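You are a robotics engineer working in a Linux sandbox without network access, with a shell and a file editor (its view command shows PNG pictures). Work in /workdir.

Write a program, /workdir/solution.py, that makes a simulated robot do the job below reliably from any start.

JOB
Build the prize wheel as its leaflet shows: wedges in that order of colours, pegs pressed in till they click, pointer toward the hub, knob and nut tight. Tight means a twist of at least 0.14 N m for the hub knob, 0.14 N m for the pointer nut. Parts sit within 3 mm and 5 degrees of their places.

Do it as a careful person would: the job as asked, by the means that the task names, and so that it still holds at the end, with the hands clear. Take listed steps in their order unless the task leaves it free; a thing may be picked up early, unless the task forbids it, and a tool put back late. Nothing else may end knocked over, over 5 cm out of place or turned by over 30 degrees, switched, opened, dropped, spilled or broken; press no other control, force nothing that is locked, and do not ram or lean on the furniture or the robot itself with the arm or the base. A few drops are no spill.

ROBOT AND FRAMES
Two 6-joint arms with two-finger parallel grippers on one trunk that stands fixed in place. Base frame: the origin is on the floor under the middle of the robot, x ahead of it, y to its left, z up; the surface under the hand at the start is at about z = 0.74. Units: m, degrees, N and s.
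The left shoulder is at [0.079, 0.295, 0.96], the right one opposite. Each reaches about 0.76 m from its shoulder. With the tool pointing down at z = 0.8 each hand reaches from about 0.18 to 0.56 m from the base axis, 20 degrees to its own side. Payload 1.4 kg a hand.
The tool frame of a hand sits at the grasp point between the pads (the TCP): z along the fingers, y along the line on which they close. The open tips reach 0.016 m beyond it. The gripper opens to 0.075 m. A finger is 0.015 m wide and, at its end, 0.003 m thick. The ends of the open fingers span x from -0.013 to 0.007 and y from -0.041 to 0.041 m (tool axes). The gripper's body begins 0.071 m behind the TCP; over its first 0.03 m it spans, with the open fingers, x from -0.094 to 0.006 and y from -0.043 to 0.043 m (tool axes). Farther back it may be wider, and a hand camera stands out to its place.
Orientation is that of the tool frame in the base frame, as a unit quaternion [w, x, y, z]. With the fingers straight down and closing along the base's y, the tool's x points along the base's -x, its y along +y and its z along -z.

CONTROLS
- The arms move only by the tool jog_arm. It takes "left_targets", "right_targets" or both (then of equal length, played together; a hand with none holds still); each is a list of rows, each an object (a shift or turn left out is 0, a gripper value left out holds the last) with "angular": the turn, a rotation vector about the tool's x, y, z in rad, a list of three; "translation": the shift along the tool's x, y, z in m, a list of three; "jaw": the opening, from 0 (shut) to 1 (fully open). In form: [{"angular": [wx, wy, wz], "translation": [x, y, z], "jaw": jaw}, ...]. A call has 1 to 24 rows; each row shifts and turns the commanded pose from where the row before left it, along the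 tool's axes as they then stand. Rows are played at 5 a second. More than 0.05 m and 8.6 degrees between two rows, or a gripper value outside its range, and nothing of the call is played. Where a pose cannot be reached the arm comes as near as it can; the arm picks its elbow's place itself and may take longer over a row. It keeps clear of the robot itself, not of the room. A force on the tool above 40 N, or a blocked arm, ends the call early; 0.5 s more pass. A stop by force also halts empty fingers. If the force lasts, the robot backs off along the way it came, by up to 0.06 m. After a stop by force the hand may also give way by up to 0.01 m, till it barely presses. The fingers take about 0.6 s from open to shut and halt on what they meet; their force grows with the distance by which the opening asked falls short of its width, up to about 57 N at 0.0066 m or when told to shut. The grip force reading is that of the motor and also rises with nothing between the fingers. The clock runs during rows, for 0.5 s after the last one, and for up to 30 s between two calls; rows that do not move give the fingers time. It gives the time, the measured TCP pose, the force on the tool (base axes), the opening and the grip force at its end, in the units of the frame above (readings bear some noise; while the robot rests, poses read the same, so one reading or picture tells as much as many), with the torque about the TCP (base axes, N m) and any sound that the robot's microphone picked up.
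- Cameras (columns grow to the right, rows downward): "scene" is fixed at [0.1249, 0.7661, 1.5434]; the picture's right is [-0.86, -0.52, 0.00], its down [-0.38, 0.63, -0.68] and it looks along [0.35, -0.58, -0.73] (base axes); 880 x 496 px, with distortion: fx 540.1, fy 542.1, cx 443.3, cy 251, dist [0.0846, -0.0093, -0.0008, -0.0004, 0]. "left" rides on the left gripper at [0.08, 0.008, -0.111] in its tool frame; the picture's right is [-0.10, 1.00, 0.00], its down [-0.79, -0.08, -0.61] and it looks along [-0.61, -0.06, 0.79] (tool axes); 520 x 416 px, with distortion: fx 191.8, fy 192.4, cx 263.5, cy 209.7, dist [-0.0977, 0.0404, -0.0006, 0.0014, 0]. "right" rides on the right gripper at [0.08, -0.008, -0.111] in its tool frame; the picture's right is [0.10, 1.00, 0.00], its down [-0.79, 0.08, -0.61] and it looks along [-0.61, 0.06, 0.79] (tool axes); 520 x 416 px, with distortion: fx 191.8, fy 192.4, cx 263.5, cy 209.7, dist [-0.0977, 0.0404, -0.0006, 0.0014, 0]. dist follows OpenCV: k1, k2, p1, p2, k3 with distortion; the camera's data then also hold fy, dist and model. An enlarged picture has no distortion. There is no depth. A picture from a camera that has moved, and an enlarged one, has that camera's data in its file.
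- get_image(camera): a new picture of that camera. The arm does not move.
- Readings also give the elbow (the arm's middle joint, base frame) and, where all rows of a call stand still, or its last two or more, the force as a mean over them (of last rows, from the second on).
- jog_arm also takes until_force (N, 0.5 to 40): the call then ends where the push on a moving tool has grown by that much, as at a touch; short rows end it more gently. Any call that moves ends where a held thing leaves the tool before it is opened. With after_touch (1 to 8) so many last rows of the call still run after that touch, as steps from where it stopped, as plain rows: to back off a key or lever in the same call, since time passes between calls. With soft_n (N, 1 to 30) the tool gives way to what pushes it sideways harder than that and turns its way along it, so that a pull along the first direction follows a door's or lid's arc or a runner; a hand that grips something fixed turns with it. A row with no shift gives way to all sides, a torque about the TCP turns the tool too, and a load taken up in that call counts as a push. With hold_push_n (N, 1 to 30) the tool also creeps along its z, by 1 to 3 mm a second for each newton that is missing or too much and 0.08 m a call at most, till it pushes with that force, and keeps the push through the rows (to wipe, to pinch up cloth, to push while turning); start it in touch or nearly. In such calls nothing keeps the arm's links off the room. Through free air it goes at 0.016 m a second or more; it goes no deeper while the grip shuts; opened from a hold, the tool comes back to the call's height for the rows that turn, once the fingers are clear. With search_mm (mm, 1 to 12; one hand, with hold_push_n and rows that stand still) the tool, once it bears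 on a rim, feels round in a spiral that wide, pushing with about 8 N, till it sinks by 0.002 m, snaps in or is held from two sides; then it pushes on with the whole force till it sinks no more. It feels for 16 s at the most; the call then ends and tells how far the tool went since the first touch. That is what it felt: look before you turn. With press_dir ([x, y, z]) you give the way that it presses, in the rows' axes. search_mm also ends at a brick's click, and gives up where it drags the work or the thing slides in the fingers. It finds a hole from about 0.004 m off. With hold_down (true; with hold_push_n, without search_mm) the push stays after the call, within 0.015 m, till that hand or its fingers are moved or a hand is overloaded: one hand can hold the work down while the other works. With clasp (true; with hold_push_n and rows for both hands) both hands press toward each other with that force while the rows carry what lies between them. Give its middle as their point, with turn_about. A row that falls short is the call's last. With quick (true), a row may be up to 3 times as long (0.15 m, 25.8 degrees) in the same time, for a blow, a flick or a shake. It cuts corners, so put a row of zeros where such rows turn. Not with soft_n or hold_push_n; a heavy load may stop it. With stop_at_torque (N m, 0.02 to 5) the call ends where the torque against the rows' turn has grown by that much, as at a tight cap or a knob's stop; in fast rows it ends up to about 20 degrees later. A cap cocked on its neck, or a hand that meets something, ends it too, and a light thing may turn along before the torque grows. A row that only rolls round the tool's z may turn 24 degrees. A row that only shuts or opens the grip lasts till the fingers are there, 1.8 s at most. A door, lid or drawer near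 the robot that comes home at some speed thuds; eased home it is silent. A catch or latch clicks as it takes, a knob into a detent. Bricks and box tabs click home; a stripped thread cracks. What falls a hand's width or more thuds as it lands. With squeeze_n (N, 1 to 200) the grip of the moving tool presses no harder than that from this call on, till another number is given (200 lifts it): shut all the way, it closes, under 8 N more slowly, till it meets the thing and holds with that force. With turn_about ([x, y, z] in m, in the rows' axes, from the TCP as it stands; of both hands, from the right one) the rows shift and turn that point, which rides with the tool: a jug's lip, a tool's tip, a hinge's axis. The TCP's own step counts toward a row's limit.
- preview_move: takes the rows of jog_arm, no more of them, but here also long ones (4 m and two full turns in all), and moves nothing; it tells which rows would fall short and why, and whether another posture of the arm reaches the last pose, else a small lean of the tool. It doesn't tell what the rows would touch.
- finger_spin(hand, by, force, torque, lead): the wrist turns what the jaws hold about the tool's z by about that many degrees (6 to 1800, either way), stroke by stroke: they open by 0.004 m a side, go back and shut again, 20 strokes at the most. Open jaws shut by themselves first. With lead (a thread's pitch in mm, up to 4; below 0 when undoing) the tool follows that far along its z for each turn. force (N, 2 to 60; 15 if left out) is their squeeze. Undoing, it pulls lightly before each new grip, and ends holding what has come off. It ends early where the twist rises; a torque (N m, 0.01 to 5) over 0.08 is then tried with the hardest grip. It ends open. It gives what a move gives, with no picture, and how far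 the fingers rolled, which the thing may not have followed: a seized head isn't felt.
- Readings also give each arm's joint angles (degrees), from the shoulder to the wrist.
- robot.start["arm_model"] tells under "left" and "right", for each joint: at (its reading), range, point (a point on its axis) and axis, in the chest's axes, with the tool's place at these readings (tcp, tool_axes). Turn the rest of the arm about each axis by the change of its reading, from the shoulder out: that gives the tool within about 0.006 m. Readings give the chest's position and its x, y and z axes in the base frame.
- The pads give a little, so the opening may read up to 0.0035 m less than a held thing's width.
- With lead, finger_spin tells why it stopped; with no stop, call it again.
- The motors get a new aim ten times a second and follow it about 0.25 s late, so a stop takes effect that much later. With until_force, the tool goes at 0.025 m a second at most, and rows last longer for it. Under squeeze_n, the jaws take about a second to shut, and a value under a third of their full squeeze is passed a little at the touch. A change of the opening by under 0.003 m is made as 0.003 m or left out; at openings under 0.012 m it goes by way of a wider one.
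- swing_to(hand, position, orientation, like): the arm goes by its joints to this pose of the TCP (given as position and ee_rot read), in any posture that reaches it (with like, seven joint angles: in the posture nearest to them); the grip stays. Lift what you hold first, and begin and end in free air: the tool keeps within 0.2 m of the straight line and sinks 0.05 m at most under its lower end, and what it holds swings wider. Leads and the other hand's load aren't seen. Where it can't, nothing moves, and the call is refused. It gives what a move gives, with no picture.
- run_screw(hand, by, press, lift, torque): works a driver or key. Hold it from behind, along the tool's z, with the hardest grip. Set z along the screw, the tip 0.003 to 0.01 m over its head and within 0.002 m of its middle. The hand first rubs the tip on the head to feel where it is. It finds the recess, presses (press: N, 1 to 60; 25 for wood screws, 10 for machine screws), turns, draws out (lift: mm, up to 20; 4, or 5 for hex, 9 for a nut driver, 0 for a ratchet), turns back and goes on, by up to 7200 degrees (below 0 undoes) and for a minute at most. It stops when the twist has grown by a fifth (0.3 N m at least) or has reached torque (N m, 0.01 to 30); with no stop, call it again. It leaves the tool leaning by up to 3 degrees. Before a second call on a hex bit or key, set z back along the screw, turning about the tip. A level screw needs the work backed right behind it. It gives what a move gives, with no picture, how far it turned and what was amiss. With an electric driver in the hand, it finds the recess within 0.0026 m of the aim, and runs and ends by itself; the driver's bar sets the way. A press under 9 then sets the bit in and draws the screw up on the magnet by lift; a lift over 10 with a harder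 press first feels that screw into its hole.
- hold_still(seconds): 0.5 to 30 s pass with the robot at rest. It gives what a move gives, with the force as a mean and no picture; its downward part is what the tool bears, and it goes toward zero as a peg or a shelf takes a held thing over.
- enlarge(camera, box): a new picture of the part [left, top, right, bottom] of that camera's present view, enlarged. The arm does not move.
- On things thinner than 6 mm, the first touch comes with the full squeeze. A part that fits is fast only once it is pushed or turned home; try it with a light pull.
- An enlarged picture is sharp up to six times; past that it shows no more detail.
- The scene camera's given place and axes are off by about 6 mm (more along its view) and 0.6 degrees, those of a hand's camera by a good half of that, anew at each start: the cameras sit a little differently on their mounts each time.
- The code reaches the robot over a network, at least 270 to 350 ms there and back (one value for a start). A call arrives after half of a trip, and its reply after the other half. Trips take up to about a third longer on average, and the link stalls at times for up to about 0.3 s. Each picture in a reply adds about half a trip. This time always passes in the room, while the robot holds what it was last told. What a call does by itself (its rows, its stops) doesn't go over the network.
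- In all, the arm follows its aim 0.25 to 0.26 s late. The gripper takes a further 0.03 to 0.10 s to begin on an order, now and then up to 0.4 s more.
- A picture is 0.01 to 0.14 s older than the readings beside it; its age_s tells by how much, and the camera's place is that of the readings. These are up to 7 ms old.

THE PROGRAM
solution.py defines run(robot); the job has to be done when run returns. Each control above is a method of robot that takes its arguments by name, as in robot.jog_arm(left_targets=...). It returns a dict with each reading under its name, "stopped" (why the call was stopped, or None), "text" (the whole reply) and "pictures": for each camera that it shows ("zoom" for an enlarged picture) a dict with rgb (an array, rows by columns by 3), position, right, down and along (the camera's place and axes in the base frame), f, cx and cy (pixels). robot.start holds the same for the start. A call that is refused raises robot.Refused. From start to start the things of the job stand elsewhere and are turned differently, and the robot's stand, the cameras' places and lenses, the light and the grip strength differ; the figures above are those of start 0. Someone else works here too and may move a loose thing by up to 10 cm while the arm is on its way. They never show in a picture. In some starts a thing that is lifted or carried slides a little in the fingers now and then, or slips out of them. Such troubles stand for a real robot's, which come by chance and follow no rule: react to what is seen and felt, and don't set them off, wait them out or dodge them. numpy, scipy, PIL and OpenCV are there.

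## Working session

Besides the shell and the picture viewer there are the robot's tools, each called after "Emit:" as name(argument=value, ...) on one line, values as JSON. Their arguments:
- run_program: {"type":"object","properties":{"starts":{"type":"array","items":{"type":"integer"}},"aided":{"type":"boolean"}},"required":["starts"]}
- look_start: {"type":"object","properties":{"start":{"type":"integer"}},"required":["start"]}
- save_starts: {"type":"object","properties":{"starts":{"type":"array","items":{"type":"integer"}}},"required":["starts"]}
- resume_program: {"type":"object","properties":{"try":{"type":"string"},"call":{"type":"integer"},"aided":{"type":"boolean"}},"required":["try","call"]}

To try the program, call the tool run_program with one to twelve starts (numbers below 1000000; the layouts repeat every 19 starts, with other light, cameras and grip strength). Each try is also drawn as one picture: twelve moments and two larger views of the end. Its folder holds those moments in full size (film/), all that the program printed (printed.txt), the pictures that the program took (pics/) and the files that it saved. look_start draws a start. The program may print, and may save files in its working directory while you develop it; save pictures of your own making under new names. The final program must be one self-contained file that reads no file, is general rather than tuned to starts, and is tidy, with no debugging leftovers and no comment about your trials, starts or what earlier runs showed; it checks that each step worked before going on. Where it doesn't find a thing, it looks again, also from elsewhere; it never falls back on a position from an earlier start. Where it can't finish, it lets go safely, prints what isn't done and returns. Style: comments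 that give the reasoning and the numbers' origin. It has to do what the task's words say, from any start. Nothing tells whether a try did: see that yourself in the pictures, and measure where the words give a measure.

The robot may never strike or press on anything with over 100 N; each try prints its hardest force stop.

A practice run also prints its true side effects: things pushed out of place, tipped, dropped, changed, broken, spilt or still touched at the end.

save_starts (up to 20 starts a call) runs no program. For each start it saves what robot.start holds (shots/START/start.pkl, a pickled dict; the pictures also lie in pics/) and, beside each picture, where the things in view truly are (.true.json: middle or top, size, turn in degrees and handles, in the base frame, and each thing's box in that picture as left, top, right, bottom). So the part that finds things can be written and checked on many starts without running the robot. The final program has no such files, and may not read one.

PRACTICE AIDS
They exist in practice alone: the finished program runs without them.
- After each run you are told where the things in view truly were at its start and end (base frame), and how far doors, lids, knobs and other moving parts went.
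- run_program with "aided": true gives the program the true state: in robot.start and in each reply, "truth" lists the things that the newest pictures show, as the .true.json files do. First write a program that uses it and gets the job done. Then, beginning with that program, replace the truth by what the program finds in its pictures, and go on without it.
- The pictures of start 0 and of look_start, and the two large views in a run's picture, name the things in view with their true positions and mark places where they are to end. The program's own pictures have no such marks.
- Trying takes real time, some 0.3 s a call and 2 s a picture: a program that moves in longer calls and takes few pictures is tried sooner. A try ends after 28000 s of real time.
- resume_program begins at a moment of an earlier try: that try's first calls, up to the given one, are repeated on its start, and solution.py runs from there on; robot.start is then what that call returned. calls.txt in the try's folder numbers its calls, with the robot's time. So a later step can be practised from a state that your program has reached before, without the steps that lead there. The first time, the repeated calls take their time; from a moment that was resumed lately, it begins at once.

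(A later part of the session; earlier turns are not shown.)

```bash
cd /workdir && ls dev dev/src && wc -l dev/src/*.py && cat dev/build.py dev/full.py dev/spy.py
```

```text
dev:
a.png
b.png
ba.py
build.py
c.png
dry.py
dry0.pkl
dry2.py
dry9.pkl
e.py
ed.py
fail0.png
fail10.png
fail11.png
fail15.png
fail18.png
fail2.png
fail3.png
fail4.png
fail6.png
fail7.png
fail8.png
fail9.png
fit.py
fits.py
found
found_bak
full.py
geo.py
geo2.pkl
kin0.py
lay.py
lib.py
log.sh
m.py
map0.png
map1.png
map10.png
map11.png
map12.png
map13.png
map14.png
map15.png
map16.png
map17.png
map18.png
map2.png
map3.png
map4.png
map5.png
map6.png
map7.png
map8.png
map9.png
mask.png
mos.pkl
o1
o2
obs.pkl
plot.py
reach.py
sfm.py
spy.py
src
src_bak1
stock.py
sum.py
t.py
t2.py
t3.py
t4.py
t5.py
t6.py
x1.py
x2.py
x3.py
x4.py
x5.py
x6.py
x7.py
x8.py

dev/src:
00_head.py
10_chain.py
20_arm.py
30_calib.py
40_shapes.py
42_parts.py
44_kinds.py
45_fit.py
50_find.py
55_bench.py
60_plan.py
62_model.py
70_hands.py
75_fitting.py
78_review.py
80_job.py
   113 dev/src/00_head.py
    94 dev/src/10_chain.py
   254 dev/src/20_arm.py
   108 dev/src/30_calib.py
   101 dev/src/40_shapes.py
    62 dev/src/42_parts.py
   118 dev/src/44_kinds.py
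   115 dev/src/45_fit.py
   235 dev/src/50_find.py
    71 dev/src/55_bench.py
   122 dev/src/60_plan.py
   218 dev/src/62_model.py
   268 dev/src/70_hands.py
   225 dev/src/75_fitting.py
    96 dev/src/78_review.py
   201 dev/src/80_job.py
  2401 total
import sys,glob
src=[open(f).read().rstrip('\n') for f in sorted(glob.glob('/workdir/dev/src/*.py'))]
src+=[open(f).read().rstrip('\n') for f in sys.argv[1:]]
open('/workdir/solution.py','w').write('\n\n\n'.join(src)+'\n')
def main(robot):
    robot = DEV['robot'] = Spy(robot); job = DEV['job'] = Job(robot)
    job.prepare(); job.build(); job.retire()
import pickle, time, os
np.set_printoptions(suppress=True, precision=3, linewidth=220)
class Spy:
    """dev wrapper: counts calls"""
    def __init__(s, robot, n=0):
        s.robot = robot; s.start = robot.start; s.Refused = robot.Refused; s.n = n; s.truth = None; s.spent = 0
    def __getattr__(s, name):
        if name.startswith('__') or name == 'robot': raise AttributeError(name)
        f = getattr(s.robot, name)
        def call(**kw):
            s.n += 1; t = time.time()
            r = f(**kw); s.spent += time.time() - t
            if 'truth' in r: s.truth = r['truth']; log_truth(r['truth'])
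            return r
        return call
    def __getstate__(s): return {'n': s.n, 'start': s.start, 'spent': s.spent}
    def __setstate__(s, d): s.__dict__.update(d)
SEEN = []; T0 = time.time()
def log_truth(t):
    t = t['things'] if isinstance(t, dict) else t; out = []; first = not SEEN
    for o in t:
        v = np.r_[np.array(o['centre']) * 1000 - [0, 0, 740], o.get('yaw', 0), o.get('tilt', 0)]; name = o['name'].split()[-1]
        if name in ('bearing', 'collar', 'post') or (name == 'peg' and v[4] < 20): v[3] = 0
        near = [k for k, (n, u) in enumerate(SEEN) if n == name and np.abs(u - v)[:3].max() < 8]
        if near and (np.abs(SEEN[near[-1]][1] - v) <= [2, 2, 1, 2, 1]).all(): continue
        for k in near[::-1]: SEEN.pop(k)
        SEEN.append((name, v)); out.append('%s(%d,%d,%d y%d t%d)' % (name, *np.rint(v)))
    job = DEV.get('job'); held = job and job.load and job.load.part.name.split()[-1 if 'wedge' in job.load.part.name else 0]
    if out: note('T', *out, level=1 + (first or len(out) == 1 and out[0].split('(')[0] == held))
class _P(pickle.Pickler):
    def reducer_override(s, o):
        if isinstance(o, type) and o.__name__ in globals() and globals()[o.__name__] is o: return (eval, ('NAMES[%r]' % o.__name__,))
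        return NotImplemented
def save(name, obj):
    with open(name, 'wb') as f: _P(f).dump(obj)
def load(name):
    import builtins; builtins.NAMES = globals()
    with open(name, 'rb') as f: return pickle.load(f)
def survey_of(s):
    import glob
    r, arms, P = load(glob.glob(f'/workdir/runs/01[456]_start{s}/survey.pkl')[0])
    for a in arms: a.command = a.chain.seat @ a.command
    for p in P: p.locate(p.joints - p.motors - p.play - p.arm.bend(p.motors))
    return r, arms, P
DEV = {'level': 1, 'n': 0, 'pics': [], 'robot': None, 'ck': 0}
def fmt(v):
    if isinstance(v, (float, np.floating)): return '%.2f' % v
    if isinstance(v, np.ndarray): return '[' + ' '.join('%.1f' % u for u in v.ravel()) + ']'
    return str(v)
def note(*a, level=1):
    if level > 1: a = ('~', *a)
    line = '#%d ' % (DEV['robot'].n if DEV['robot'] else 0) + ' '.join(map(fmt, a))
    with open('log.txt', 'a') as f: f.write(line + '\n')
def show(picture, name, shape, before, seen, merit):
    d = difference(seen.pose, before)
    note(name, 'q', seen.quality, 'merit', float(merit), d[:3] / DEG, d[3:] / MM)
    im = picture.rgb.copy()
    for u, v in drawn_lines(picture, shape, seen.pose, [(picture.hand, picture.tool)])[0]: cv2.circle(im, (int(u * 16), int(v * 16)), 12, (0, 255, 0), -1, cv2.LINE_AA, 4)
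    n = DEV['robot'].n
    cv2.putText(im, '%d %s %.2f' % (n, name, seen.quality), (4, 20), 0, .7, (255, 255, 0), 2)
    os.makedirs('fits', exist_ok=True); cv2.imwrite('fits/%04d.jpg' % n, im[:, :, ::-1])
def checkpoint(job):
    for a in job.arms: a.reply = None
    os.makedirs('ck', exist_ok=True); B = job.bench
    state = dict(arms=[{k: v for k, v in a.__dict__.items() if k not in ('robot', 'lens')} for a in job.arms], arm=job.arms.index(job.arm),
                 parts={k: (p.pose, p.rests.index(p.rest), p.fitted, {u: v for u, v in p.__dict__.items() if u not in ('name', 'shape', 'colour', 'period', 'rests', 'rest', 'pose', 'fitted')}) for k, p in B.parts.items()},
                 bench={k: (v.astype(np.float16) if getattr(v, 'dtype', None) in (np.float32, np.float64) and v.shape == MAP_SIZE else v) for k, v in B.__dict__.items() if k not in ('arms', 'parts', 'stand', 'disc')},
                 load=job.load and (job.load.part.name, *job.load[1:]), lens=[{k: v for k, v in a.lens.items() if k != 'rgb'} for a in job.arms],
                 rest={k: v for k, v in job.__dict__.items() if k not in ('arms', 'arm', 'bench', 'load')})
    save('ck/%d.pkl' % DEV['robot'].n, state); note('CHECKPOINT')
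def restore(robot, run, n):
    s = load(f'/workdir/runs/{run}/ck/{n}.pkl'); robot = DEV['robot'] = Spy(robot, n)
    job = Job.__new__(Job); job.arms = []; DEV['job'] = job; job.unsure = job.shaken = False; job.__dict__.update(s['rest'])
    for d, lens in zip(s['arms'], s['lens']):
        a = Arm.__new__(Arm); a.__dict__.update(d); a.robot = robot; a.heard = ''; a.shunned = d.get('shunned', []); a.tip = d.get('tip', np.zeros(3)); a.trim = a.trim * ('tip' in d); a.lens = dict(lens, rgb=np.zeros((416, 520, 3), np.uint8)); job.arms.append(a)
    job.arm = job.arms[s['arm']]; B = job.bench = Bench(job.arms)
    B.__dict__.update({k: (v.astype(np.float32) if getattr(v, 'dtype', None) == np.float16 else v) for k, v in s['bench'].items()})
    for k, (pose, rest, fitted, more) in s['parts'].items(): p = B.parts[k]; p.pose, p.rest, p.fitted = pose, p.rests[rest], fitted; p.__dict__.update(more)
    job.load = s['load'] and Load(B.parts[s['load'][0]], *s['load'][1:])
    return job
def after_survey(robot, s):
    old, arms, P = survey_of(s); robot = DEV['robot'] = Spy(robot, old.n)
    for a in arms: a.robot = robot; a.tip = np.zeros(3); a.heard = ''; a.shunned = []
    job = Job.__new__(Job); job.arms = arms; job.arm = arms[1]; job.load = None; DEV['job'] = job; job.unsure = job.shaken = False; job.bench = Bench(arms)
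    job.take_stock(P); checkpoint(job)
    return job
def verdict():
    t = DEV['robot'].truth
    if not t: return
    t = t['things'] if isinstance(t, dict) else t; by = collections.defaultdict(list)
    for o in t: by[o['name'].split()[-1]].append(o)
    if not by['stand'] or not by['disc']: return
    S, D = by['stand'][0], by['disc'][0]; out = []
    for k, v in by.items():
        out.append(k + ' ' + ' '.join('%d/%d/%d' % (np.rint(apart(o['centre'], D['centre']) / MM), np.rint(o['centre'][2] * 1000 - 740), o.get('tilt', 0)) + ('y%d' % wrap(o['yaw'] - S['yaw'], 60 if k == 'wedge' else 360) if k in ('wedge', 'pointer') else '') for o in v))
    note('VERDICT', '; '.join(out))
def run(robot):
    import traceback
    try: main(robot)
    except Exception: note(traceback.format_exc()[-900:]); print('failed')
    verdict(); note('END', 'real', time.time() - T0)
```

```bash
cd /workdir && cat dev/src/00_head.py dev/src/10_chain.py dev/src/20_arm.py
```

```text
"""Builds the prize wheel of the leaflet with two soft arms and their hand cameras."""
import collections
import functools
import itertools

import cv2
import numpy as np
import scipy.ndimage
import scipy.sparse
import scipy.sparse.csgraph
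from scipy.spatial import ConvexHull
from scipy.spatial.transform import Rotation

MM = 1e-3
DEG = np.pi / 180
UP = np.array([0.0, 0.0, 1.0])
SIDES = ("left", "right")


class Trouble(Exception):
    """A step went wrong in a way that a fresh look and another attempt may mend."""


# ---------------------------------------------------------------------------------------------
# Frames. A pose is a 4 x 4 matrix; most helpers also take stacks of them.
# ---------------------------------------------------------------------------------------------

def turn(axis, angle):
    """Pose that turns by angle about x, y or z (axis 0, 1 or 2)."""
    angle = np.asarray(angle, float)
    pose = np.tile(np.eye(4), angle.shape + (1, 1))
    i, j = (axis + 1) % 3, (axis + 2) % 3
    pose[..., i, i] = pose[..., j, j] = np.cos(angle)
    pose[..., j, i] = np.sin(angle)
    pose[..., i, j] = -np.sin(angle)
    return pose


def shift(x=0.0, y=0.0, z=0.0):
    offset = np.stack(np.broadcast_arrays(x, y, z), -1)
    pose = np.tile(np.eye(4), offset.shape[:-1] + (1, 1))
    pose[..., :3, 3] = offset
    return pose


def upright(point, yaw=0.0):
    point = np.asarray(point, float)
    return shift(point[..., 0], point[..., 1], point[..., 2]) @ turn(2, yaw)


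def rigid(rotation_vector, offset):
    pose = shift(*offset)
    pose[:3, :3] = Rotation.from_rotvec(rotation_vector).as_matrix()
    return pose


def nudged(pose, step):
    """The pose turned about its own origin by step[:3] and shifted by step[3:], in base axes."""
    result = rigid(step[:3], pose[:3, 3] + step[3:])
    result[:3, :3] = result[:3, :3] @ pose[:3, :3]
    return result


def difference(pose, other):
    """The step that nudges other into pose."""
    spin = Rotation.from_matrix(pose[:3, :3] @ other[:3, :3].T).as_rotvec()
    return np.r_[spin, pose[:3, 3] - other[:3, 3]]


def inverse(pose):
    return np.linalg.inv(pose)


def carry(pose, points):
    return points @ np.swapaxes(pose[..., :3, :3], -1, -2) + pose[..., None, :3, 3]


def place_of(pose):
    return pose[..., :3, 3]


def yaw_of(pose):
    return np.arctan2(pose[..., 1, 0], pose[..., 0, 0])


def lean_of(pose):
    return np.arccos(np.clip(pose[..., 2, 2], -1, 1))


def wrap(angle, period=2 * np.pi):
    return (angle + period / 2) % period - period / 2


def length(vectors):
    return np.sqrt(np.einsum("...i,...i->...", vectors, vectors))


def unit(vectors):
    return vectors / np.maximum(length(vectors), 1e-12)[..., None]


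def apart(a, b):
    """Distance of two points as seen from above."""
    return length(np.asarray(a)[..., :2] - np.asarray(b)[..., :2])


def cross_matrix(vectors):
    return np.cross(np.eye(3), vectors[..., None, :])


def hand_pose(point, heading, tilt):
    """Tool at point, fingers down, then tilted so that they point forward along heading."""
    return upright(point, heading) @ turn(1, np.pi - np.asarray(tilt))
# ---------------------------------------------------------------------------------------------
# The arm's geometry
# ---------------------------------------------------------------------------------------------

class Chain:
    """Closed-form kinematics of one arm, with its lengths taken from robot.start["arm_model"].

    Joints: heading, shoulder, elbow, wrist pitch, wrist swing, roll. They are signed alike for both
    arms (the readings are mirrored), and the swing is zero when the hand is straight.
    Poses are given in the table's frame, whose z is zero on the table; seat is the base frame in it.
    """

    seat = shift(z=-0.74)

    def __init__(self, start, side):
        model = start["arm_model"][side]
        point, axis = np.array(model["point"]), np.array(model["axis"])
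        chest = np.array(start["chest position"])
        self.mirror = axis[0, 2]
        self.base = chest + [point[0, 0], point[0, 1], point[1, 2]]
        self.shoulder = apart(point[1], point[0])
        self.upper = length(point[3] - point[1])
        forearm = point[4] - point[3]
        self.fore = length(forearm)
        self.crook = (model["at"][1] + model["at"][3]) * DEG - np.arccos(forearm[2] / self.fore)
        wrist = point[5] + axis[5] * np.dot(point[6] - point[5], axis[5])
        self.wrist = length(wrist - point[4])
        self.tool = np.array(model["tool_axes"]) @ (model["tcp"] - wrist)
        self.limits = np.sort([self.signed(ends) for ends in np.transpose(model["range"])], axis=0)
        tool = shift(*(chest + model["tcp"]))
        tool[:3, :3] = Rotation.from_matrix(np.transpose(model["tool_axes"])).as_matrix()
        self.mount = inverse(tool) @ camera_pose(start["pictures"][side])

    def signed(self, readings):
        a = np.asarray(readings) * DEG
        return np.array([self.mirror * a[0], a[1], a[3], a[4],
                         self.mirror * (a[5] - np.pi / 2), self.mirror * a[6]])

    def links(self, q):
        """The frame of each joint, and last that of the tool."""
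        q = np.moveaxis(np.asarray(q), -1, 0)
        steps = (self.seat @ shift(*self.base) @ turn(2, q[0]), shift(self.shoulder) @ turn(1, q[1]),
                 shift(z=self.upper) @ turn(1, q[2] - self.crook),
                 shift(z=self.fore) @ turn(1, q[3] + self.crook),
                 shift(z=self.wrist) @ turn(0, q[4]), turn(2, q[5]), shift(*self.tool))
        return list(itertools.accumulate(steps, np.matmul))

    def pose(self, q):
        return self.links(q)[-1]

    def jacobian(self, q, point):
        """Rows: turn and shift of a point that rides on the hand; columns: joints."""
        frames = self.links(q)
        axes = np.array([frame[:3, k] for frame, k in zip(frames, (2, 1, 1, 1, 0, 2))])
        arms = point - np.array([place_of(frame) for frame in frames[:6]])
        return np.hstack([axes, np.cross(axes, arms)]).T

    def joints(self, pose, least_bend=0.0):
        """Elbow-up joints for a pose; one beyond its reach is pointed at, with the least bend."""
        pose = inverse(self.seat) @ pose
        centre = place_of(pose) - pose[..., :3, :3] @ self.tool - self.base
        heading = np.arctan2(centre[..., 1], centre[..., 0])
        local = turn(2, -heading) @ pose
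        pitch = np.arctan2(local[..., 0, 2], local[..., 2, 2]) % (2 * np.pi)
        out = length(centre[..., :2]) - self.shoulder - self.wrist * np.sin(pitch)
        high = centre[..., 2] - self.wrist * np.cos(pitch)
        cosine = (out ** 2 + high ** 2 - self.upper ** 2 - self.fore ** 2) / (2 * self.upper * self.fore)
        bend = np.arccos(np.clip(cosine, -1, np.cos(least_bend)))
        shoulder = np.arctan2(out, high) - np.arctan2(self.fore * np.sin(bend),
                                                      self.upper + self.fore * np.cos(bend))
        elbow = bend + self.crook
        return np.stack([heading, shoulder, elbow, pitch - shoulder - elbow,
                         -np.arcsin(np.clip(local[..., 1, 2], -1, 1)),
                         np.arctan2(local[..., 1, 0], local[..., 1, 1])], -1)

    def steps(self, start, end, stride):
        """Joint angles along the way, at most stride apart (a turn of 8 degrees counts as 45 mm)."""
        poses = self.pose(np.linspace(start, end, 9))
        moves = np.array([difference(b, a) for a, b in zip(poses, poses[1:])])
        far = 8 * max(length(moves[:, 3:]).max(), length(moves[:, :3]).max() * 45 * MM / (8 * DEG))
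        return np.linspace(start, end, int(far / stride) + 2)[1:]

    def slack(self, q):
        """Angle left to the nearest joint limit. An elbow within 12 degrees of straight counts as
        at its limit: there a millimetre of reach takes a whole degree."""
        room = np.minimum(q - self.limits[0], self.limits[1] - q).min(-1)
        return np.minimum(room, q[..., 2] - self.crook - 12 * DEG)


def camera_pose(picture):
    pose = shift(*picture["position"])
    axes = np.transpose([picture["right"], picture["down"], picture["along"]])
    pose[:3, :3] = Rotation.from_matrix(axes).as_matrix()
    return pose
# ---------------------------------------------------------------------------------------------
# One arm: where it truly is, and how to get it somewhere in spite of its friction
# ---------------------------------------------------------------------------------------------

# Joint properties, heading to roll, measured on this robot by slow ramps and by pressing on the table.
STIFFNESS = np.array([80.0, 80, 80, 10, 10, 10])                      # N m per rad
DRAG = np.array([0.2, 0.75, 0.55, 0.38, 0.4, 0.38]) * DEG           # lag behind a steady command
BACKLASH = np.array([0.135, 0.025, 0.01, 0.02, 0.04, 0.035]) * DEG    # half the play the motor misses
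# Unknown at each start: six joint zeros, the camera's turn and shift on its mount, two wrist sags.
FLAW_SPREAD = np.r_[[1.5 * DEG] * 6, [0.5 * DEG] * 3, [3 * MM] * 3, [0.2 * DEG] * 2]
SAG = np.array([0.5, 0.75]) * DEG          # droop of wrist pitch and swing with the hand held level
FULL_GAP = 0.075
ROW_GRAIN = np.array([[0.01 * DEG], [0.1 * MM]])
# Just enough to break each joint loose; shoulder and elbow go opposite ways, which moves the hand least.
# The heading joint is left out: after a shake there is no telling where it stands within its play.
SHAKE = np.outer(np.r_[np.linspace(2, 0.5, 11) * (-1) ** np.arange(11), 0], [0, 1, -0.7, -0.45, 0.45, 0.4]) * DEG


class Arm:
    """Keeps the commanded pose, the motor angles and the calibration of one arm."""

    def __init__(self, robot, side):
        self.robot, self.side = robot, side
        self.chain = Chain(robot.start, side)
        self.lens = robot.start["pictures"][side]
        self.flaws = np.zeros(len(FLAW_SPREAD))
        self.play = np.zeros(6)      # where the links stand within their backlash
        self.trim = np.zeros(6)      # learnt turn and shift by which the hand sags under its command
        self.tip = np.zeros(3)       # the point of the hand, or of its load, that has to be exact
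        self.motors = None
        self.table_shade = None
        self.heard = ""
        self.shunned = []            # joint angles at which something went wrong
        self.take_reading(robot.start)
        self.command = self.read_pose

    def take_reading(self, reply):
        value = {key[len(self.side) + 1:]: v for key, v in reply.items() if key.startswith(self.side)}
        self.reply, self.gap = reply, value["finger_gap"]
        self.heard += reply.get("heard") or ""
        if reply.get("heard") or reply.get("stopped"): note('HEARD/STOP', reply.get("heard"), reply.get("stopped"))  # dev
        self.force, self.moment = np.array(value["contact_force"]), np.array(value["moment"])
        self.read_pose = shift(*value["position"])
        self.read_pose[:3, :3] = Rotation.from_quat(np.roll(value["ee_rot"], -1)).as_matrix()
        self.read_pose = self.chain.seat @ self.read_pose
        # Angles, position and orientation are each rounded; weighted together they are finer.
        q = self.chain.signed(value["joint angles"])
        pose = self.chain.pose(q)
        weight = 1 / np.r_[[0.05 * DEG] * 3, [0.1 * MM] * 3, [0.04 * DEG] * 6]
        system = np.vstack([self.chain.jacobian(q, place_of(pose)), np.eye(6)])
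        misfit = np.r_[difference(self.read_pose, pose), np.zeros(6)]
        q = q + np.linalg.lstsq(system * weight[:, None], misfit * weight, rcond=None)[0]
        if self.motors is not None:
            self.play = np.clip(self.play - (q - self.motors), -BACKLASH, BACKLASH)
        self.motors = q

    def bend(self, q, flaws=None):
        """True joint angles less the motors' readings, backlash apart."""
        flaws = self.flaws if flaws is None else flaws
        pitch = q[1] + q[2] + q[3]
        lever = np.array([np.sin(pitch), np.cos(pitch) * np.sin(q[4])])
        return flaws[:6] + np.r_[0, 0, 0, (SAG + flaws[12:]) * lever, 0]

    @property
    def joints(self):
        return self.motors + self.play + self.bend(self.motors)

    @property
    def pose(self):
        return self.chain.pose(self.joints)

    @property
    def berth(self):
        """Where the hand waits, out of the other one's way."""
        side = np.sign(self.chain.base[1])
        return hand_pose([0.25, 0.42 * side, 0.25], 0.3 * side, 0.0)

    def mount(self, flaws=None):
        flaws = self.flaws if flaws is None else flaws
        return self.chain.mount @ rigid(flaws[6:9], flaws[9:12])

    def reseat(self, correction):
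        self.chain.seat, self.command = correction @ self.chain.seat, correction @ self.command

    def slack(self, q):
        return np.minimum(self.chain.slack(q), self.chain.slack(q - self.flaws[:6]))

    def aim(self, q, way=0.0):
        """The command that leaves the true joints at q when they arrive moving this way (-1 to 1)."""
        return q - self.bend(q) + way * (DRAG + BACKLASH) - (1 - np.abs(way)) * self.play

    def send(self, commands, jaw=None, **options):
        """Plays commanded joint angles, a row each (more where the step is too long for one)."""
        rows, last = [], self.command
        for pose in self.chain.pose(np.array(commands)):
            step = difference(nudged(pose, self.trim), last)
            count = int(max(length(step[3:]) / 0.048, length(step[:3]) / (8.3 * DEG))) + 1
            for _ in range(count):
                # The robot rounds each row to 0.01 degrees and 0.1 mm, which would add up unnoticed.
                angular, translation = np.round(step.reshape(2, 3) @ last[:3, :3] / count / ROW_GRAIN) * ROW_GRAIN
                rows.append({"angular": angular.tolist(), "translation": translation.tolist()})
                last = last @ rigid(angular, translation)
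        if jaw is not None:    # a row that does nothing but move the fingers lasts till they are there
            rows += [{}] * ("squeeze_n" in options)
            rows[-1 if "squeeze_n" in options else 0]["jaw"] = float(np.clip(jaw / FULL_GAP, 0, 1))
        for first in range(0, len(rows), 24):
            self.take_reading(self.robot.jog_arm(**{self.side + "_targets": rows[first:first + 24]},
                                                 **options))
            if self.reply["stopped"] or "out of reach" in self.reply["text"]:
                note('TEXT', [line for line in self.reply["text"].splitlines() if not line.startswith(("left_", "right_", "chest"))])  # dev
                self.command = self.read_pose
                raise Trouble(f"the {self.side} arm was stopped at {self.reply['t']:.0f} s: {self.reply['stopped'] or 'out of reach'}")
        self.command = last

    def line(self, start, end, stride):
        """Joint angles along the straight line between two tool poses, held within the limits."""
        step = difference(end, start)
        shares = np.linspace(0, 1, int(max(length(step[3:]), 0.2 * length(step[:3])) / stride) + 2)
        q = self.chain.joints(np.array([nudged(start, step * share) for share in shares[1:]]), 12 * DEG)
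        return np.clip(q, *(self.chain.limits + [[3 * DEG], [-3 * DEG]]))

    def sweep(self, waypoints, jaw=None):
        """Through these true joint angles at travelling speed."""
        commands = [self.aim(self.joints)]
        for q in waypoints:
            commands += list(self.chain.steps(commands[-1], self.aim(q), 40 * MM))
        # The last row is split and repeated, so that the arm is at rest when the call ends.
        commands[-1:] = [0.3 * commands[-2] + 0.7 * commands[-1], commands[-1], commands[-1]]
        self.send(commands[1:], jaw)

    def spare_heading(self, path):
        """The same places for the tip, with the heading joint left where it is if the wrist can
        make up for that. Its play is 2 mm at the hand, and does no harm as long as it rests."""
        stay = self.joints[0] - path[:, :1]
        if np.abs(stay).max() > 0.7 * DEG:
            return path
        effect = self.chain.jacobian(path[-1], carry(self.chain.pose(path[-1]), self.tip[None])[0])
        effect[:3] *= 0.01
        return path + stay * np.r_[1, -np.linalg.lstsq(effect[:, 1:], effect[:, 0], rcond=None)[0]]

    def give(self, push):
        """How far the joints yield when the tip pushes down with this force."""
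        return -push * self.chain.jacobian(self.joints, carry(self.pose, self.tip[None])[0])[5] / STIFFNESS

    def glide(self, pose, stride=7 * MM, push=0.0, **options):
        """Along a straight line; each command leads its joint by as much as friction holds it back."""
        path = np.vstack([self.joints, self.spare_heading(self.line(self.pose, pose, stride))])
        path[1:] += self.give(push)
        way = np.clip((path[-1] - path[0]) / (0.5 * DEG), -1, 1)
        path = [*path[1:-1], *(path[-1] + share * (path[-2] - path[-1]) for share in (0.5, 0.2, 0))]
        self.send([self.aim(q, way) for q in path], **options)
        note('  glide', way, (path[-1] - self.joints) / DEG, level=2)  # dev

    def follow(self, poses, push=0.0):
        """Through tool poses a row apart, on a curve along which joints may change their direction."""
        path = self.chain.joints(poses)
        way = np.clip(np.gradient(path, axis=0) / (0.08 * DEG), -1, 1)
        self.send([self.aim(q + self.give(push), w) for q, w in zip(path, way)])

    def settle(self, pose, tolerance, arc=UP):
        """Brings the tip over its place, or onto the arc that leads down to it. Stuck joints move only
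        in jumps of some 3 mm, but a fading shake leaves each within 0.2 degrees of where its motor pulls it."""
        for gain in (0.85, 0.6, 0.4, 0.4, 0.3, 0.3):
            q = self.spare_heading(self.chain.joints(pose)[None])[0]
            self.send(self.aim(q, np.eye(6)[0] * np.sign(np.round(q[0] - self.joints[0], 4))) + SHAKE)
            sag = difference(self.chain.pose(np.r_[(self.joints[0] + q[0]) / 2, q[1:]]), self.pose)
            limit = np.repeat([4 * DEG, 25 * MM], 3)
            self.trim = np.clip(self.trim + gain * sag, -limit, limit)
            miss = (carry(self.pose, self.tip[None]) - carry(pose, self.tip[None]))[0]
            note('settle', miss / MM, 'trim', self.trim[:3] / DEG, self.trim[3:] / MM, level=1 + (tolerance > .005))  # dev
            if length(miss - miss[2] * arc) < tolerance and abs(miss[2]) < 2.2 * MM + tolerance:
                return

    def grip(self, gap, squeeze=200):
        """Opens or shuts the fingers, with the arm's springs let down so that it does not jump."""
        self.send([self.aim(self.joints)], jaw=gap, squeeze_n=squeeze)

    def picture(self, around=None):
        """The whole view, or an enlargement of the part of it that holds these points."""
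        if around is None:
            raw = self.robot.get_image(camera=self.side)["pictures"][self.side]
        else:
            pixels = Picture(self.lens, self.pose @ self.mount()).project(around)
            size = np.array(self.lens["rgb"].shape[1::-1])
            low, high = np.clip([pixels.min(0), pixels.max(0)], 0, size)
            # Past six times an enlargement shows no more detail.
            half = size / 2 * np.clip(((high - low) / size).max(), 1 / 6, 1)
            middle = np.clip((low + high) / 2, half, size - half)
            box = [int(v) for v in np.r_[middle - half, middle + half]]
            raw = self.robot.enlarge(camera=self.side, box=box)["pictures"]["zoom"]
        picture = Picture(raw, None)
        picture.arm, picture.play, picture.gap = self, self.play, self.gap
        picture.motors = self.chain.joints(self.chain.seat @ camera_pose(raw) @ inverse(self.chain.mount))
        picture.locate()
        return picture


class Picture:
    """A picture with its lens and the calibrated place of its camera."""

    def __init__(self, raw, pose):
        self.rgb, self.pose = np.asarray(raw["rgb"]), pose
        self.focal = np.array([raw["f"], raw.get("fy", raw["f"])])
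        self.centre = np.array([raw["cx"], raw["cy"]]) - 0.5    # OpenCV counts from pixel middles
        self.distortion = np.array(raw.get("dist", np.zeros(5)), float)
        self.size = np.array(self.rgb.shape[1::-1])

    def locate(self, extra=0.0):
        self.joints = self.motors + self.play + self.arm.bend(self.motors) + extra
        self.tool = self.arm.chain.pose(self.joints)
        self.pose = self.tool @ self.arm.mount()

    @property
    def hand(self):
        return hand_shape(round(self.gap / MM))

    def slopes(self):
        """Along columns and rows, of each colour; the root evens out dark and bright parts."""
        tone = cv2.GaussianBlur(np.sqrt(self.rgb.astype(np.float32) + 8), (0, 0), 0.9)
        return [cv2.Sobel(tone, cv2.CV_32F, 1 - k, k, scale=1 / 8) for k in (0, 1)]

    def labels(self):
        return colour_labels(self)

    def project(self, points):
        local = (points - place_of(self.pose)) @ self.pose[:3, :3]
        flat = local[..., :2] / np.maximum(local[..., 2:], 1e-3)
        if self.distortion.any():
            k1, k2, p1, p2, _ = self.distortion
            flat = np.clip(flat, -3, 3)
            x, y = flat[..., 0], flat[..., 1]
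            r2 = x * x + y * y
            radial = 1 + k1 * r2 + k2 * r2 * r2
            flat = np.stack([x * radial + 2 * p1 * x * y + p2 * (r2 + 2 * x * x),
                             y * radial + p1 * (r2 + 2 * y * y) + 2 * p2 * x * y], -1)
        return flat * self.focal + self.centre

    def undistort(self, pixels):
        flat = ((np.asarray(pixels, float) - self.centre) / self.focal).reshape(-1, 1, 2)
        until = (cv2.TERM_CRITERIA_COUNT, 30, 0)
        return cv2.undistortPointsIter(flat, np.eye(3), self.distortion, None, None, until)[:, 0]

    def rays(self, pixels):
        flat = self.undistort(pixels)
        return unit(np.c_[flat, np.ones(len(flat))]) @ self.pose[:3, :3].T

    def on_level(self, pixels, height):
        rays, eye = self.rays(pixels), place_of(self.pose)
        return eye + rays * (height - eye[2]) / np.minimum(rays[:, 2:], -1e-3)

    def shows(self, pixels, border=2):
        return ((pixels >= border) & (pixels <= self.size - 1 - border)).all(-1)
```

```bash
cd /workdir && cat dev/src/70_hands.py
```

```text
# ---------------------------------------------------------------------------------------------
# Looking, taking and putting
# ---------------------------------------------------------------------------------------------

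HOVER = 45 * MM     # over a grip: near enough for a sharp look, and the open fingers hide nothing
SQUEEZE = 35        # N
# A held part: its pose in tool axes, the gap, the arm's trim without it, and where it came from.
Load = collections.namedtuple("Load", "part pose width trim origin")


def flattened(pose, height):
    return upright(at_height(place_of(pose), height), yaw_of(pose))


def box_around(point, size):
    return point + size * np.array(list(itertools.product((-1, 1), repeat=3)))


class Hands:
    """Moves one arm at a time, while the other waits at its side."""

    def __init__(self, robot):
        self.arms = [Arm(robot, side) for side in SIDES]
        self.bench = Bench(self.arms)
        self.arm, self.load = self.arms[0], None
        self.shaken = False    # whether the hand is still where a mishap left it
        self.unsure = False    # whether the assembly has to be looked over before the work goes on

    def park(self):
        self.travel(self.arm.berth, FULL_GAP)

    def use(self, arm):
        if arm is not self.arm:
            self.park()
            self.arm = arm

    def travel(self, goal, gap=None):
        """Straight up as far as needed, across by the joints, and straight down to the goal."""
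        arm, obstacles = self.arm, self.bench.obstacles()
        load = self.load and carry(self.load.pose, skin(self.load.part.shape.solids, 8 * MM))
        for ease, floor in itertools.product((2, 1, 0), np.arange(0.04, 0.27, 0.02)):
            ends = [shift(z=max(floor - pose[2, 3], 0)) @ pose for pose in (arm.pose, goal)]
            up = arm.line(arm.pose, ends[0], 30 * MM)
            down = arm.line(goal, ends[1], 30 * MM)[::-1]
            across = arm.chain.pose(np.vstack([up[-1], arm.chain.steps(up[-1], down[0], 15 * MM)]))
            if obstacles.clears(across, max(arm.gap, gap or 0), ease, load).all():
                break
        else:
            raise Trouble("the hand has no free way")
        note('travel', arm.side, 'ease', ease, 'floor', floor, level=1 + (ease == 2))  # dev
        arm.sweep([*up, *down, arm.chain.joints(goal)], gap)
        arm.settle(goal, 10 * MM)

    def look_round(self, point, size, count=3):
        """Pictures of a place from several sides, as steep as the arm allows."""
        arm, pictures = self.arm, []
        sides, slants = np.mgrid[-60:61:20, 5:66:10].reshape(2, -1) * DEG
        heading = np.arctan2(*(point - arm.chain.base)[1::-1])
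        # The fingers hide the middle of the view; it is free 15 degrees off the tool's axis.
        sight = np.array([-np.sin(15 * DEG), 0, np.cos(15 * DEG)])
        tools = (hand_pose(point, heading + sides, slants - 15 * DEG)
                 @ shift(*(-max(0.24, 2.2 * size) * sight - place_of(arm.mount()))))
        tools = np.vstack([shift(z=rise) @ tools for rise in (0.0, 0.04)])
        worth = np.exp(-strain(arm, tools, 0.0)) * self.bench.obstacles().clears(tools, FULL_GAP, 2)
        while len(pictures) < count and worth.max() > 0:
            tool = tools[worth.argmax()]
            self.travel(tool, FULL_GAP)
            pictures.append(arm.picture(point + size * np.array([[1, 0, 0], [-1, 0, 0], [0, 1, 0], [0, -1, 0]])))
            eyes = place_of(tools @ arm.mount())
            worth *= np.minimum(length(eyes - place_of(tool @ arm.mount())) / 0.15, 1) ** 2
        return pictures

    def screens(self, picture, but=()):
        """What may stand between the camera and the thing looked at."""
        things = [(part.shape, part.pose) for part in self.bench.placed(but)]
        things = [thing for thing in things if apart(place_of(thing[1]), place_of(picture.pose)) < 0.35]
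        if self.load and self.load.part not in but:
            things.append((self.load.part.shape, picture.tool @ self.load.pose))
        return [(picture.hand, picture.tool)] + things

    def spot(self, part, spread):
        """A close look at a part. Returns where it is seen, and how sure it is that this is the part."""
        picture = self.arm.picture(box_around(carry(part.pose, part.shape.corners).mean(0), 0.3 * part.shape.size + 6 * MM))
        screens = self.screens(picture, [part]) + [(FLOOR, part.footing)] * (not part.fitted)
        seen = observe(picture, part.shape, part.pose, spread, screens)
        # Seen at a glancing angle, colours pale; sharp edges then make up for that.
        merit = seen.quality * max(colour_fit([picture], part.shape, seen.pose, part.colour), 0.5)
        show(picture, 'spot ' + part.name, part.shape, part.pose, seen, merit)  # dev
        return seen.pose, merit

    def sight(self, parts, point, size, yaw):
        """A look round this point at parts of the assembly that move as one; yaw is their doubt in degrees."""
        bench = self.bench
        picture = self.arm.picture(box_around(point, size))
        pose, shape = flattened(parts[0].pose, bench.height_of(parts[0])), joined(parts)
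        seen = observe(picture, shape, pose, spread_of(0.25, yaw, 2, 0.6), self.screens(picture, parts))
        show(picture, 'sight ' + parts[0].name, shape, parts[0].pose, seen, 0)  # dev
        if seen.quality < 0.28:
            raise Trouble(f"the {parts[0].name} is not where it was")
        bench.move_on_axle(parts, seen.pose)

    def opening(self, tool, width, part):
        """How wide the fingers may open round the part, with the tool there."""
        wide, narrow = opened(width, OPENINGS)
        return wide if self.bench.obstacles([part]).clears(tool, wide, 1) else narrow

    def reach_for(self, part, tool, gap):
        """Down from above until the open fingers are round the part."""
        arm = self.arm
        top = carry(part.pose, part.shape.corners)[:, 2].max()
        tips = carry(tool, hand_shape(0).corners)[:, 2].min()
        over = shift(z=np.clip(top - tips + 5 * MM, 0, HOVER)) @ tool
        arm.glide(over, 12 * MM, jaw=gap)
        arm.settle(over, 1.5 * MM)
        arm.glide(tool, 5 * MM)
        note('reach', part.name, (place_of(arm.pose) - place_of(tool)) / MM)  # dev
        if length(place_of(arm.pose) - place_of(tool)) > 2.2 * MM:
            arm.settle(tool, 1.5 * MM)
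        if length(place_of(arm.pose) - place_of(tool)) > 4 * MM:
            raise Trouble(f"the fingers did not get round the {part.name}")

    def close_on(self, part, width, squeeze=SQUEEZE):
        self.arm.grip(0.0, squeeze)
        note('gap', self.arm.gap / MM, 'of', width / MM, level=1 + (squeeze < 20))  # dev
        # The pads give by up to 3.5 mm.
        if not -4.5 * MM < self.arm.gap - width < 2 * MM:
            raise Trouble(f"the fingers did not close on the {part.name}")

    def take(self, part, grip):
        arm, gap = self.arm, self.opening(part.pose @ grip.approach, grip.span, part)
        self.travel(shift(z=HOVER) @ part.pose @ grip.approach, gap)
        pose, merit = self.spot(part, spread_of(0.5, 0.3 / max(part.shape.size, 0.05), 2.5, 0.8))
        if merit < 0.3:
            part.lose()
            raise Trouble(f"the {part.name} is not where it was")
        part.lay(pose)
        self.reach_for(part, part.pose @ grip.approach, gap)
        self.close_on(part, grip.width)
        # The fingers have centred the part between them and turned it square to them.
        part.pose = part.pose @ grip.approach @ inverse(grip.hold)
        held = inverse(arm.pose) @ part.pose
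        held = shift(y=inverse(grip.hold)[1, 3] - held[1, 3]) @ held
        self.load, part.pose = Load(part, held, arm.gap, arm.trim, part.pose), None

    def check_load(self):
        """Looks how the part sits in the fingers."""
        arm, (part, held, width, *_) = self.arm, self.load
        if arm.gap < width - 4 * MM:
            raise Trouble(f"the {part.name} slipped out of the fingers")
        picture = arm.picture(carry(arm.pose @ held, 1.15 * part.shape.corners - 0.15 * part.shape.corners.mean(0)))
        # Between the pads it can slide and swing, but hardly move along their closing line.
        axes = np.kron(np.eye(2), picture.tool[:3, :3])
        firm, loose = (axes @ np.diag(np.r_[np.multiply(turns, DEG), np.multiply(shifts, MM)] ** 2) @ axes.T
                       for turns, shifts in (((1, 2, 2), (0.8, 0.8, 0.8)), ((2, 7, 4), (3.5, 1.2, 3.5))))
        hand = [(picture.hand, picture.tool)]
        seen = observe(picture, part.shape, picture.tool @ held, firm, hand)
        show(picture, 'held ' + part.name, part.shape, picture.tool @ held, seen, 0)  # dev
        for _ in range(3):
            other = observe(picture, part.shape, seen.pose, loose, hand)
            if other.quality < seen.quality + 0.05:
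                break
            seen = other
            show(picture, 'SLID ' + part.name, part.shape, picture.tool @ held, seen, 0)  # dev
        if seen.quality < 0.4:
            raise Trouble(f"the {part.name} has shifted in the fingers")
        self.load = self.load._replace(pose=inverse(picture.tool) @ seen.pose)
        arm.tip = place_of(self.load.pose)
        note('  change in tool axes', difference(self.load.pose, held)[:3] / DEG, difference(self.load.pose, held)[3:] / MM, 'gap', arm.gap / MM)  # dev

    def height_over(self, goal):
        """How far the held part still is above this pose."""
        return (self.arm.pose @ self.load.pose)[2, 3] - goal[2, 3]

    def lower(self, goal, most=6):
        """Down to the goal in steps so short that the soft arm cannot push hard; where the part
        sticks, with up to so many newtons more. Returns the height that is left."""
        arm, tool, push = self.arm, goal @ inverse(self.load.pose), 0.0
        left = self.height_over(goal)
        while push <= most and left > 1.2 * MM:
            before = left
            arm.glide(shift(z=max(before - 16 * MM, -0.5 * MM * most)) @ tool, 5 * MM, push)
            left = self.height_over(goal)
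            note('lower', before / MM, '->', left / MM, 'push', push, (place_of(arm.pose @ self.load.pose) - place_of(goal))[:2] / MM, arm.force[2])  # dev
            if before - left < min(5 * MM, 0.5 * before):
                push += 3
        return left

    def let_go(self, pose):
        """Leaves the held part at this pose and draws the hand up."""
        arm, load = self.arm, self.load
        self.load, load.part.pose, arm.tip, arm.trim = None, pose, np.zeros(3), load.trim
        arm.grip(self.opening(arm.pose, load.width + 2 * MM, load.part))
        arm.glide(shift(z=HOVER) @ arm.pose)

    def put_down(self, goal):
        self.travel(shift(z=20 * MM) @ goal @ inverse(self.load.pose))
        self.check_load()
        self.lower(goal)
        part = self.load.part
        self.let_go(shift(*(place_of(self.arm.pose @ self.load.pose) - place_of(goal))[:2]) @ goal)
        part.rest = max(part.rests, key=lambda rest: rest.pose[2, :3] @ goal[2, :3])
        part.pose = flattened(part.footing, 0.0) @ part.rest.pose

    def withdraw(self):
        """After a mishap the hand rises clear, and what it still holds goes back where it came from."""
        arm, load = self.arm, self.load
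        arm.send([arm.aim(arm.joints)] * 3)    # time for the fingers to shut, if they are empty
        if load and arm.gap < load.width - 4 * MM:
            load.part.lose(place_of(arm.pose))
            self.load, arm.trim = None, load.trim
        if not self.load:
            arm.tip = np.zeros(3)
            arm.grip(arm.gap + 8 * MM)
        arm.glide(shift(z=HOVER) @ arm.pose)
        if self.load:
            self.travel(shift(z=30 * MM) @ load.origin @ inverse(load.pose))
            self.lower(load.origin, 3)
            self.let_go(load.origin)
        self.shaken = False

    def slide(self, parts, handle, hold, width, path):
        """Leads the first of these parts through these poses, with the tool at hold in its axes."""
        arm, part = self.arm, parts[0]
        gap = opened(width, OPENINGS[1] if part.fitted else OPENINGS[0])
        self.reach_for(handle, part.pose @ hold, gap)
        self.close_on(handle, width)
        held = inverse(arm.pose) @ part.pose
        for pose in path:
            arm.glide(pose @ hold, 8 * MM)
        # The drag bends the soft arm; so much farther it has to aim.
        arm.glide(nudged(pose @ hold, difference(pose @ hold, arm.pose)), 5 * MM)
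        note('slid', difference(arm.pose @ held, path[-1]) * 1000)  # dev
        self.bench.move_on_axle(parts, flattened(arm.pose @ held, part.pose[2, 3]))
        arm.grip(gap)
        arm.glide(shift(z=HOVER + 0.01) @ arm.pose)

    def shoulder_line(self, tool):
        """Joint angles at this pose, and the turn of the shoulder alone that lowers the load by a metre.

        However the shoulder jerks, the load then keeps to a known arc, and is not pushed aside.
        """
        q = self.arm.chain.joints(tool)
        return q, np.eye(6)[1] / -self.arm.chain.jacobian(q, place_of(tool @ self.load.pose))[5, 1]

    def probe(self, goal, entry, enough):
        """Tries to slip the held part onto its shaft or into its hole, which begins entry above the goal."""
        arm = self.arm
        q, per_metre = self.shoulder_line(shift(z=entry - 1 * MM) @ goal @ inverse(self.load.pose))
        start = arm.chain.pose(q - 7 * MM * per_metre)
        arm.glide(start)
        arm.settle(start, 0.8 * MM, -arm.chain.jacobian(q, place_of(start @ self.load.pose))[3:] @ per_metre)
        start = arm.spare_heading(arm.chain.joints(start)[None])[0]
        # Friction takes up to 11 mm of the command; what is left pushes with 7 N at the most.
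        for depths in ((8, 10, 12, 14, 16), (18, 19), (21, 22), (24, 25), (27, 28)):
            arm.send([arm.aim(start + depth * MM * per_metre) for depth in depths])
            sunk = entry - self.height_over(goal)
            note('probe sunk', sunk / MM, (place_of(arm.pose @ self.load.pose) - place_of(goal))[:2] / MM, arm.force)  # dev
            if sunk > 4 * MM:
                break
        return sunk > enough

    def comes_up(self):
        """Whether the held part follows a pull of some 3 N, which is half the weight of the stand."""
        arm, height = self.arm, self.arm.pose[2, 3]
        q, per_metre = self.shoulder_line(arm.pose)
        arm.send([arm.aim(q - rise * MM * per_metre) for rise in (0, 4, 7, 9, 11, 13, 13)])
        note('pull rise', (arm.pose[2, 3] - height) / MM, arm.force)  # dev
        return arm.pose[2, 3] - height > 3.5 * MM
```

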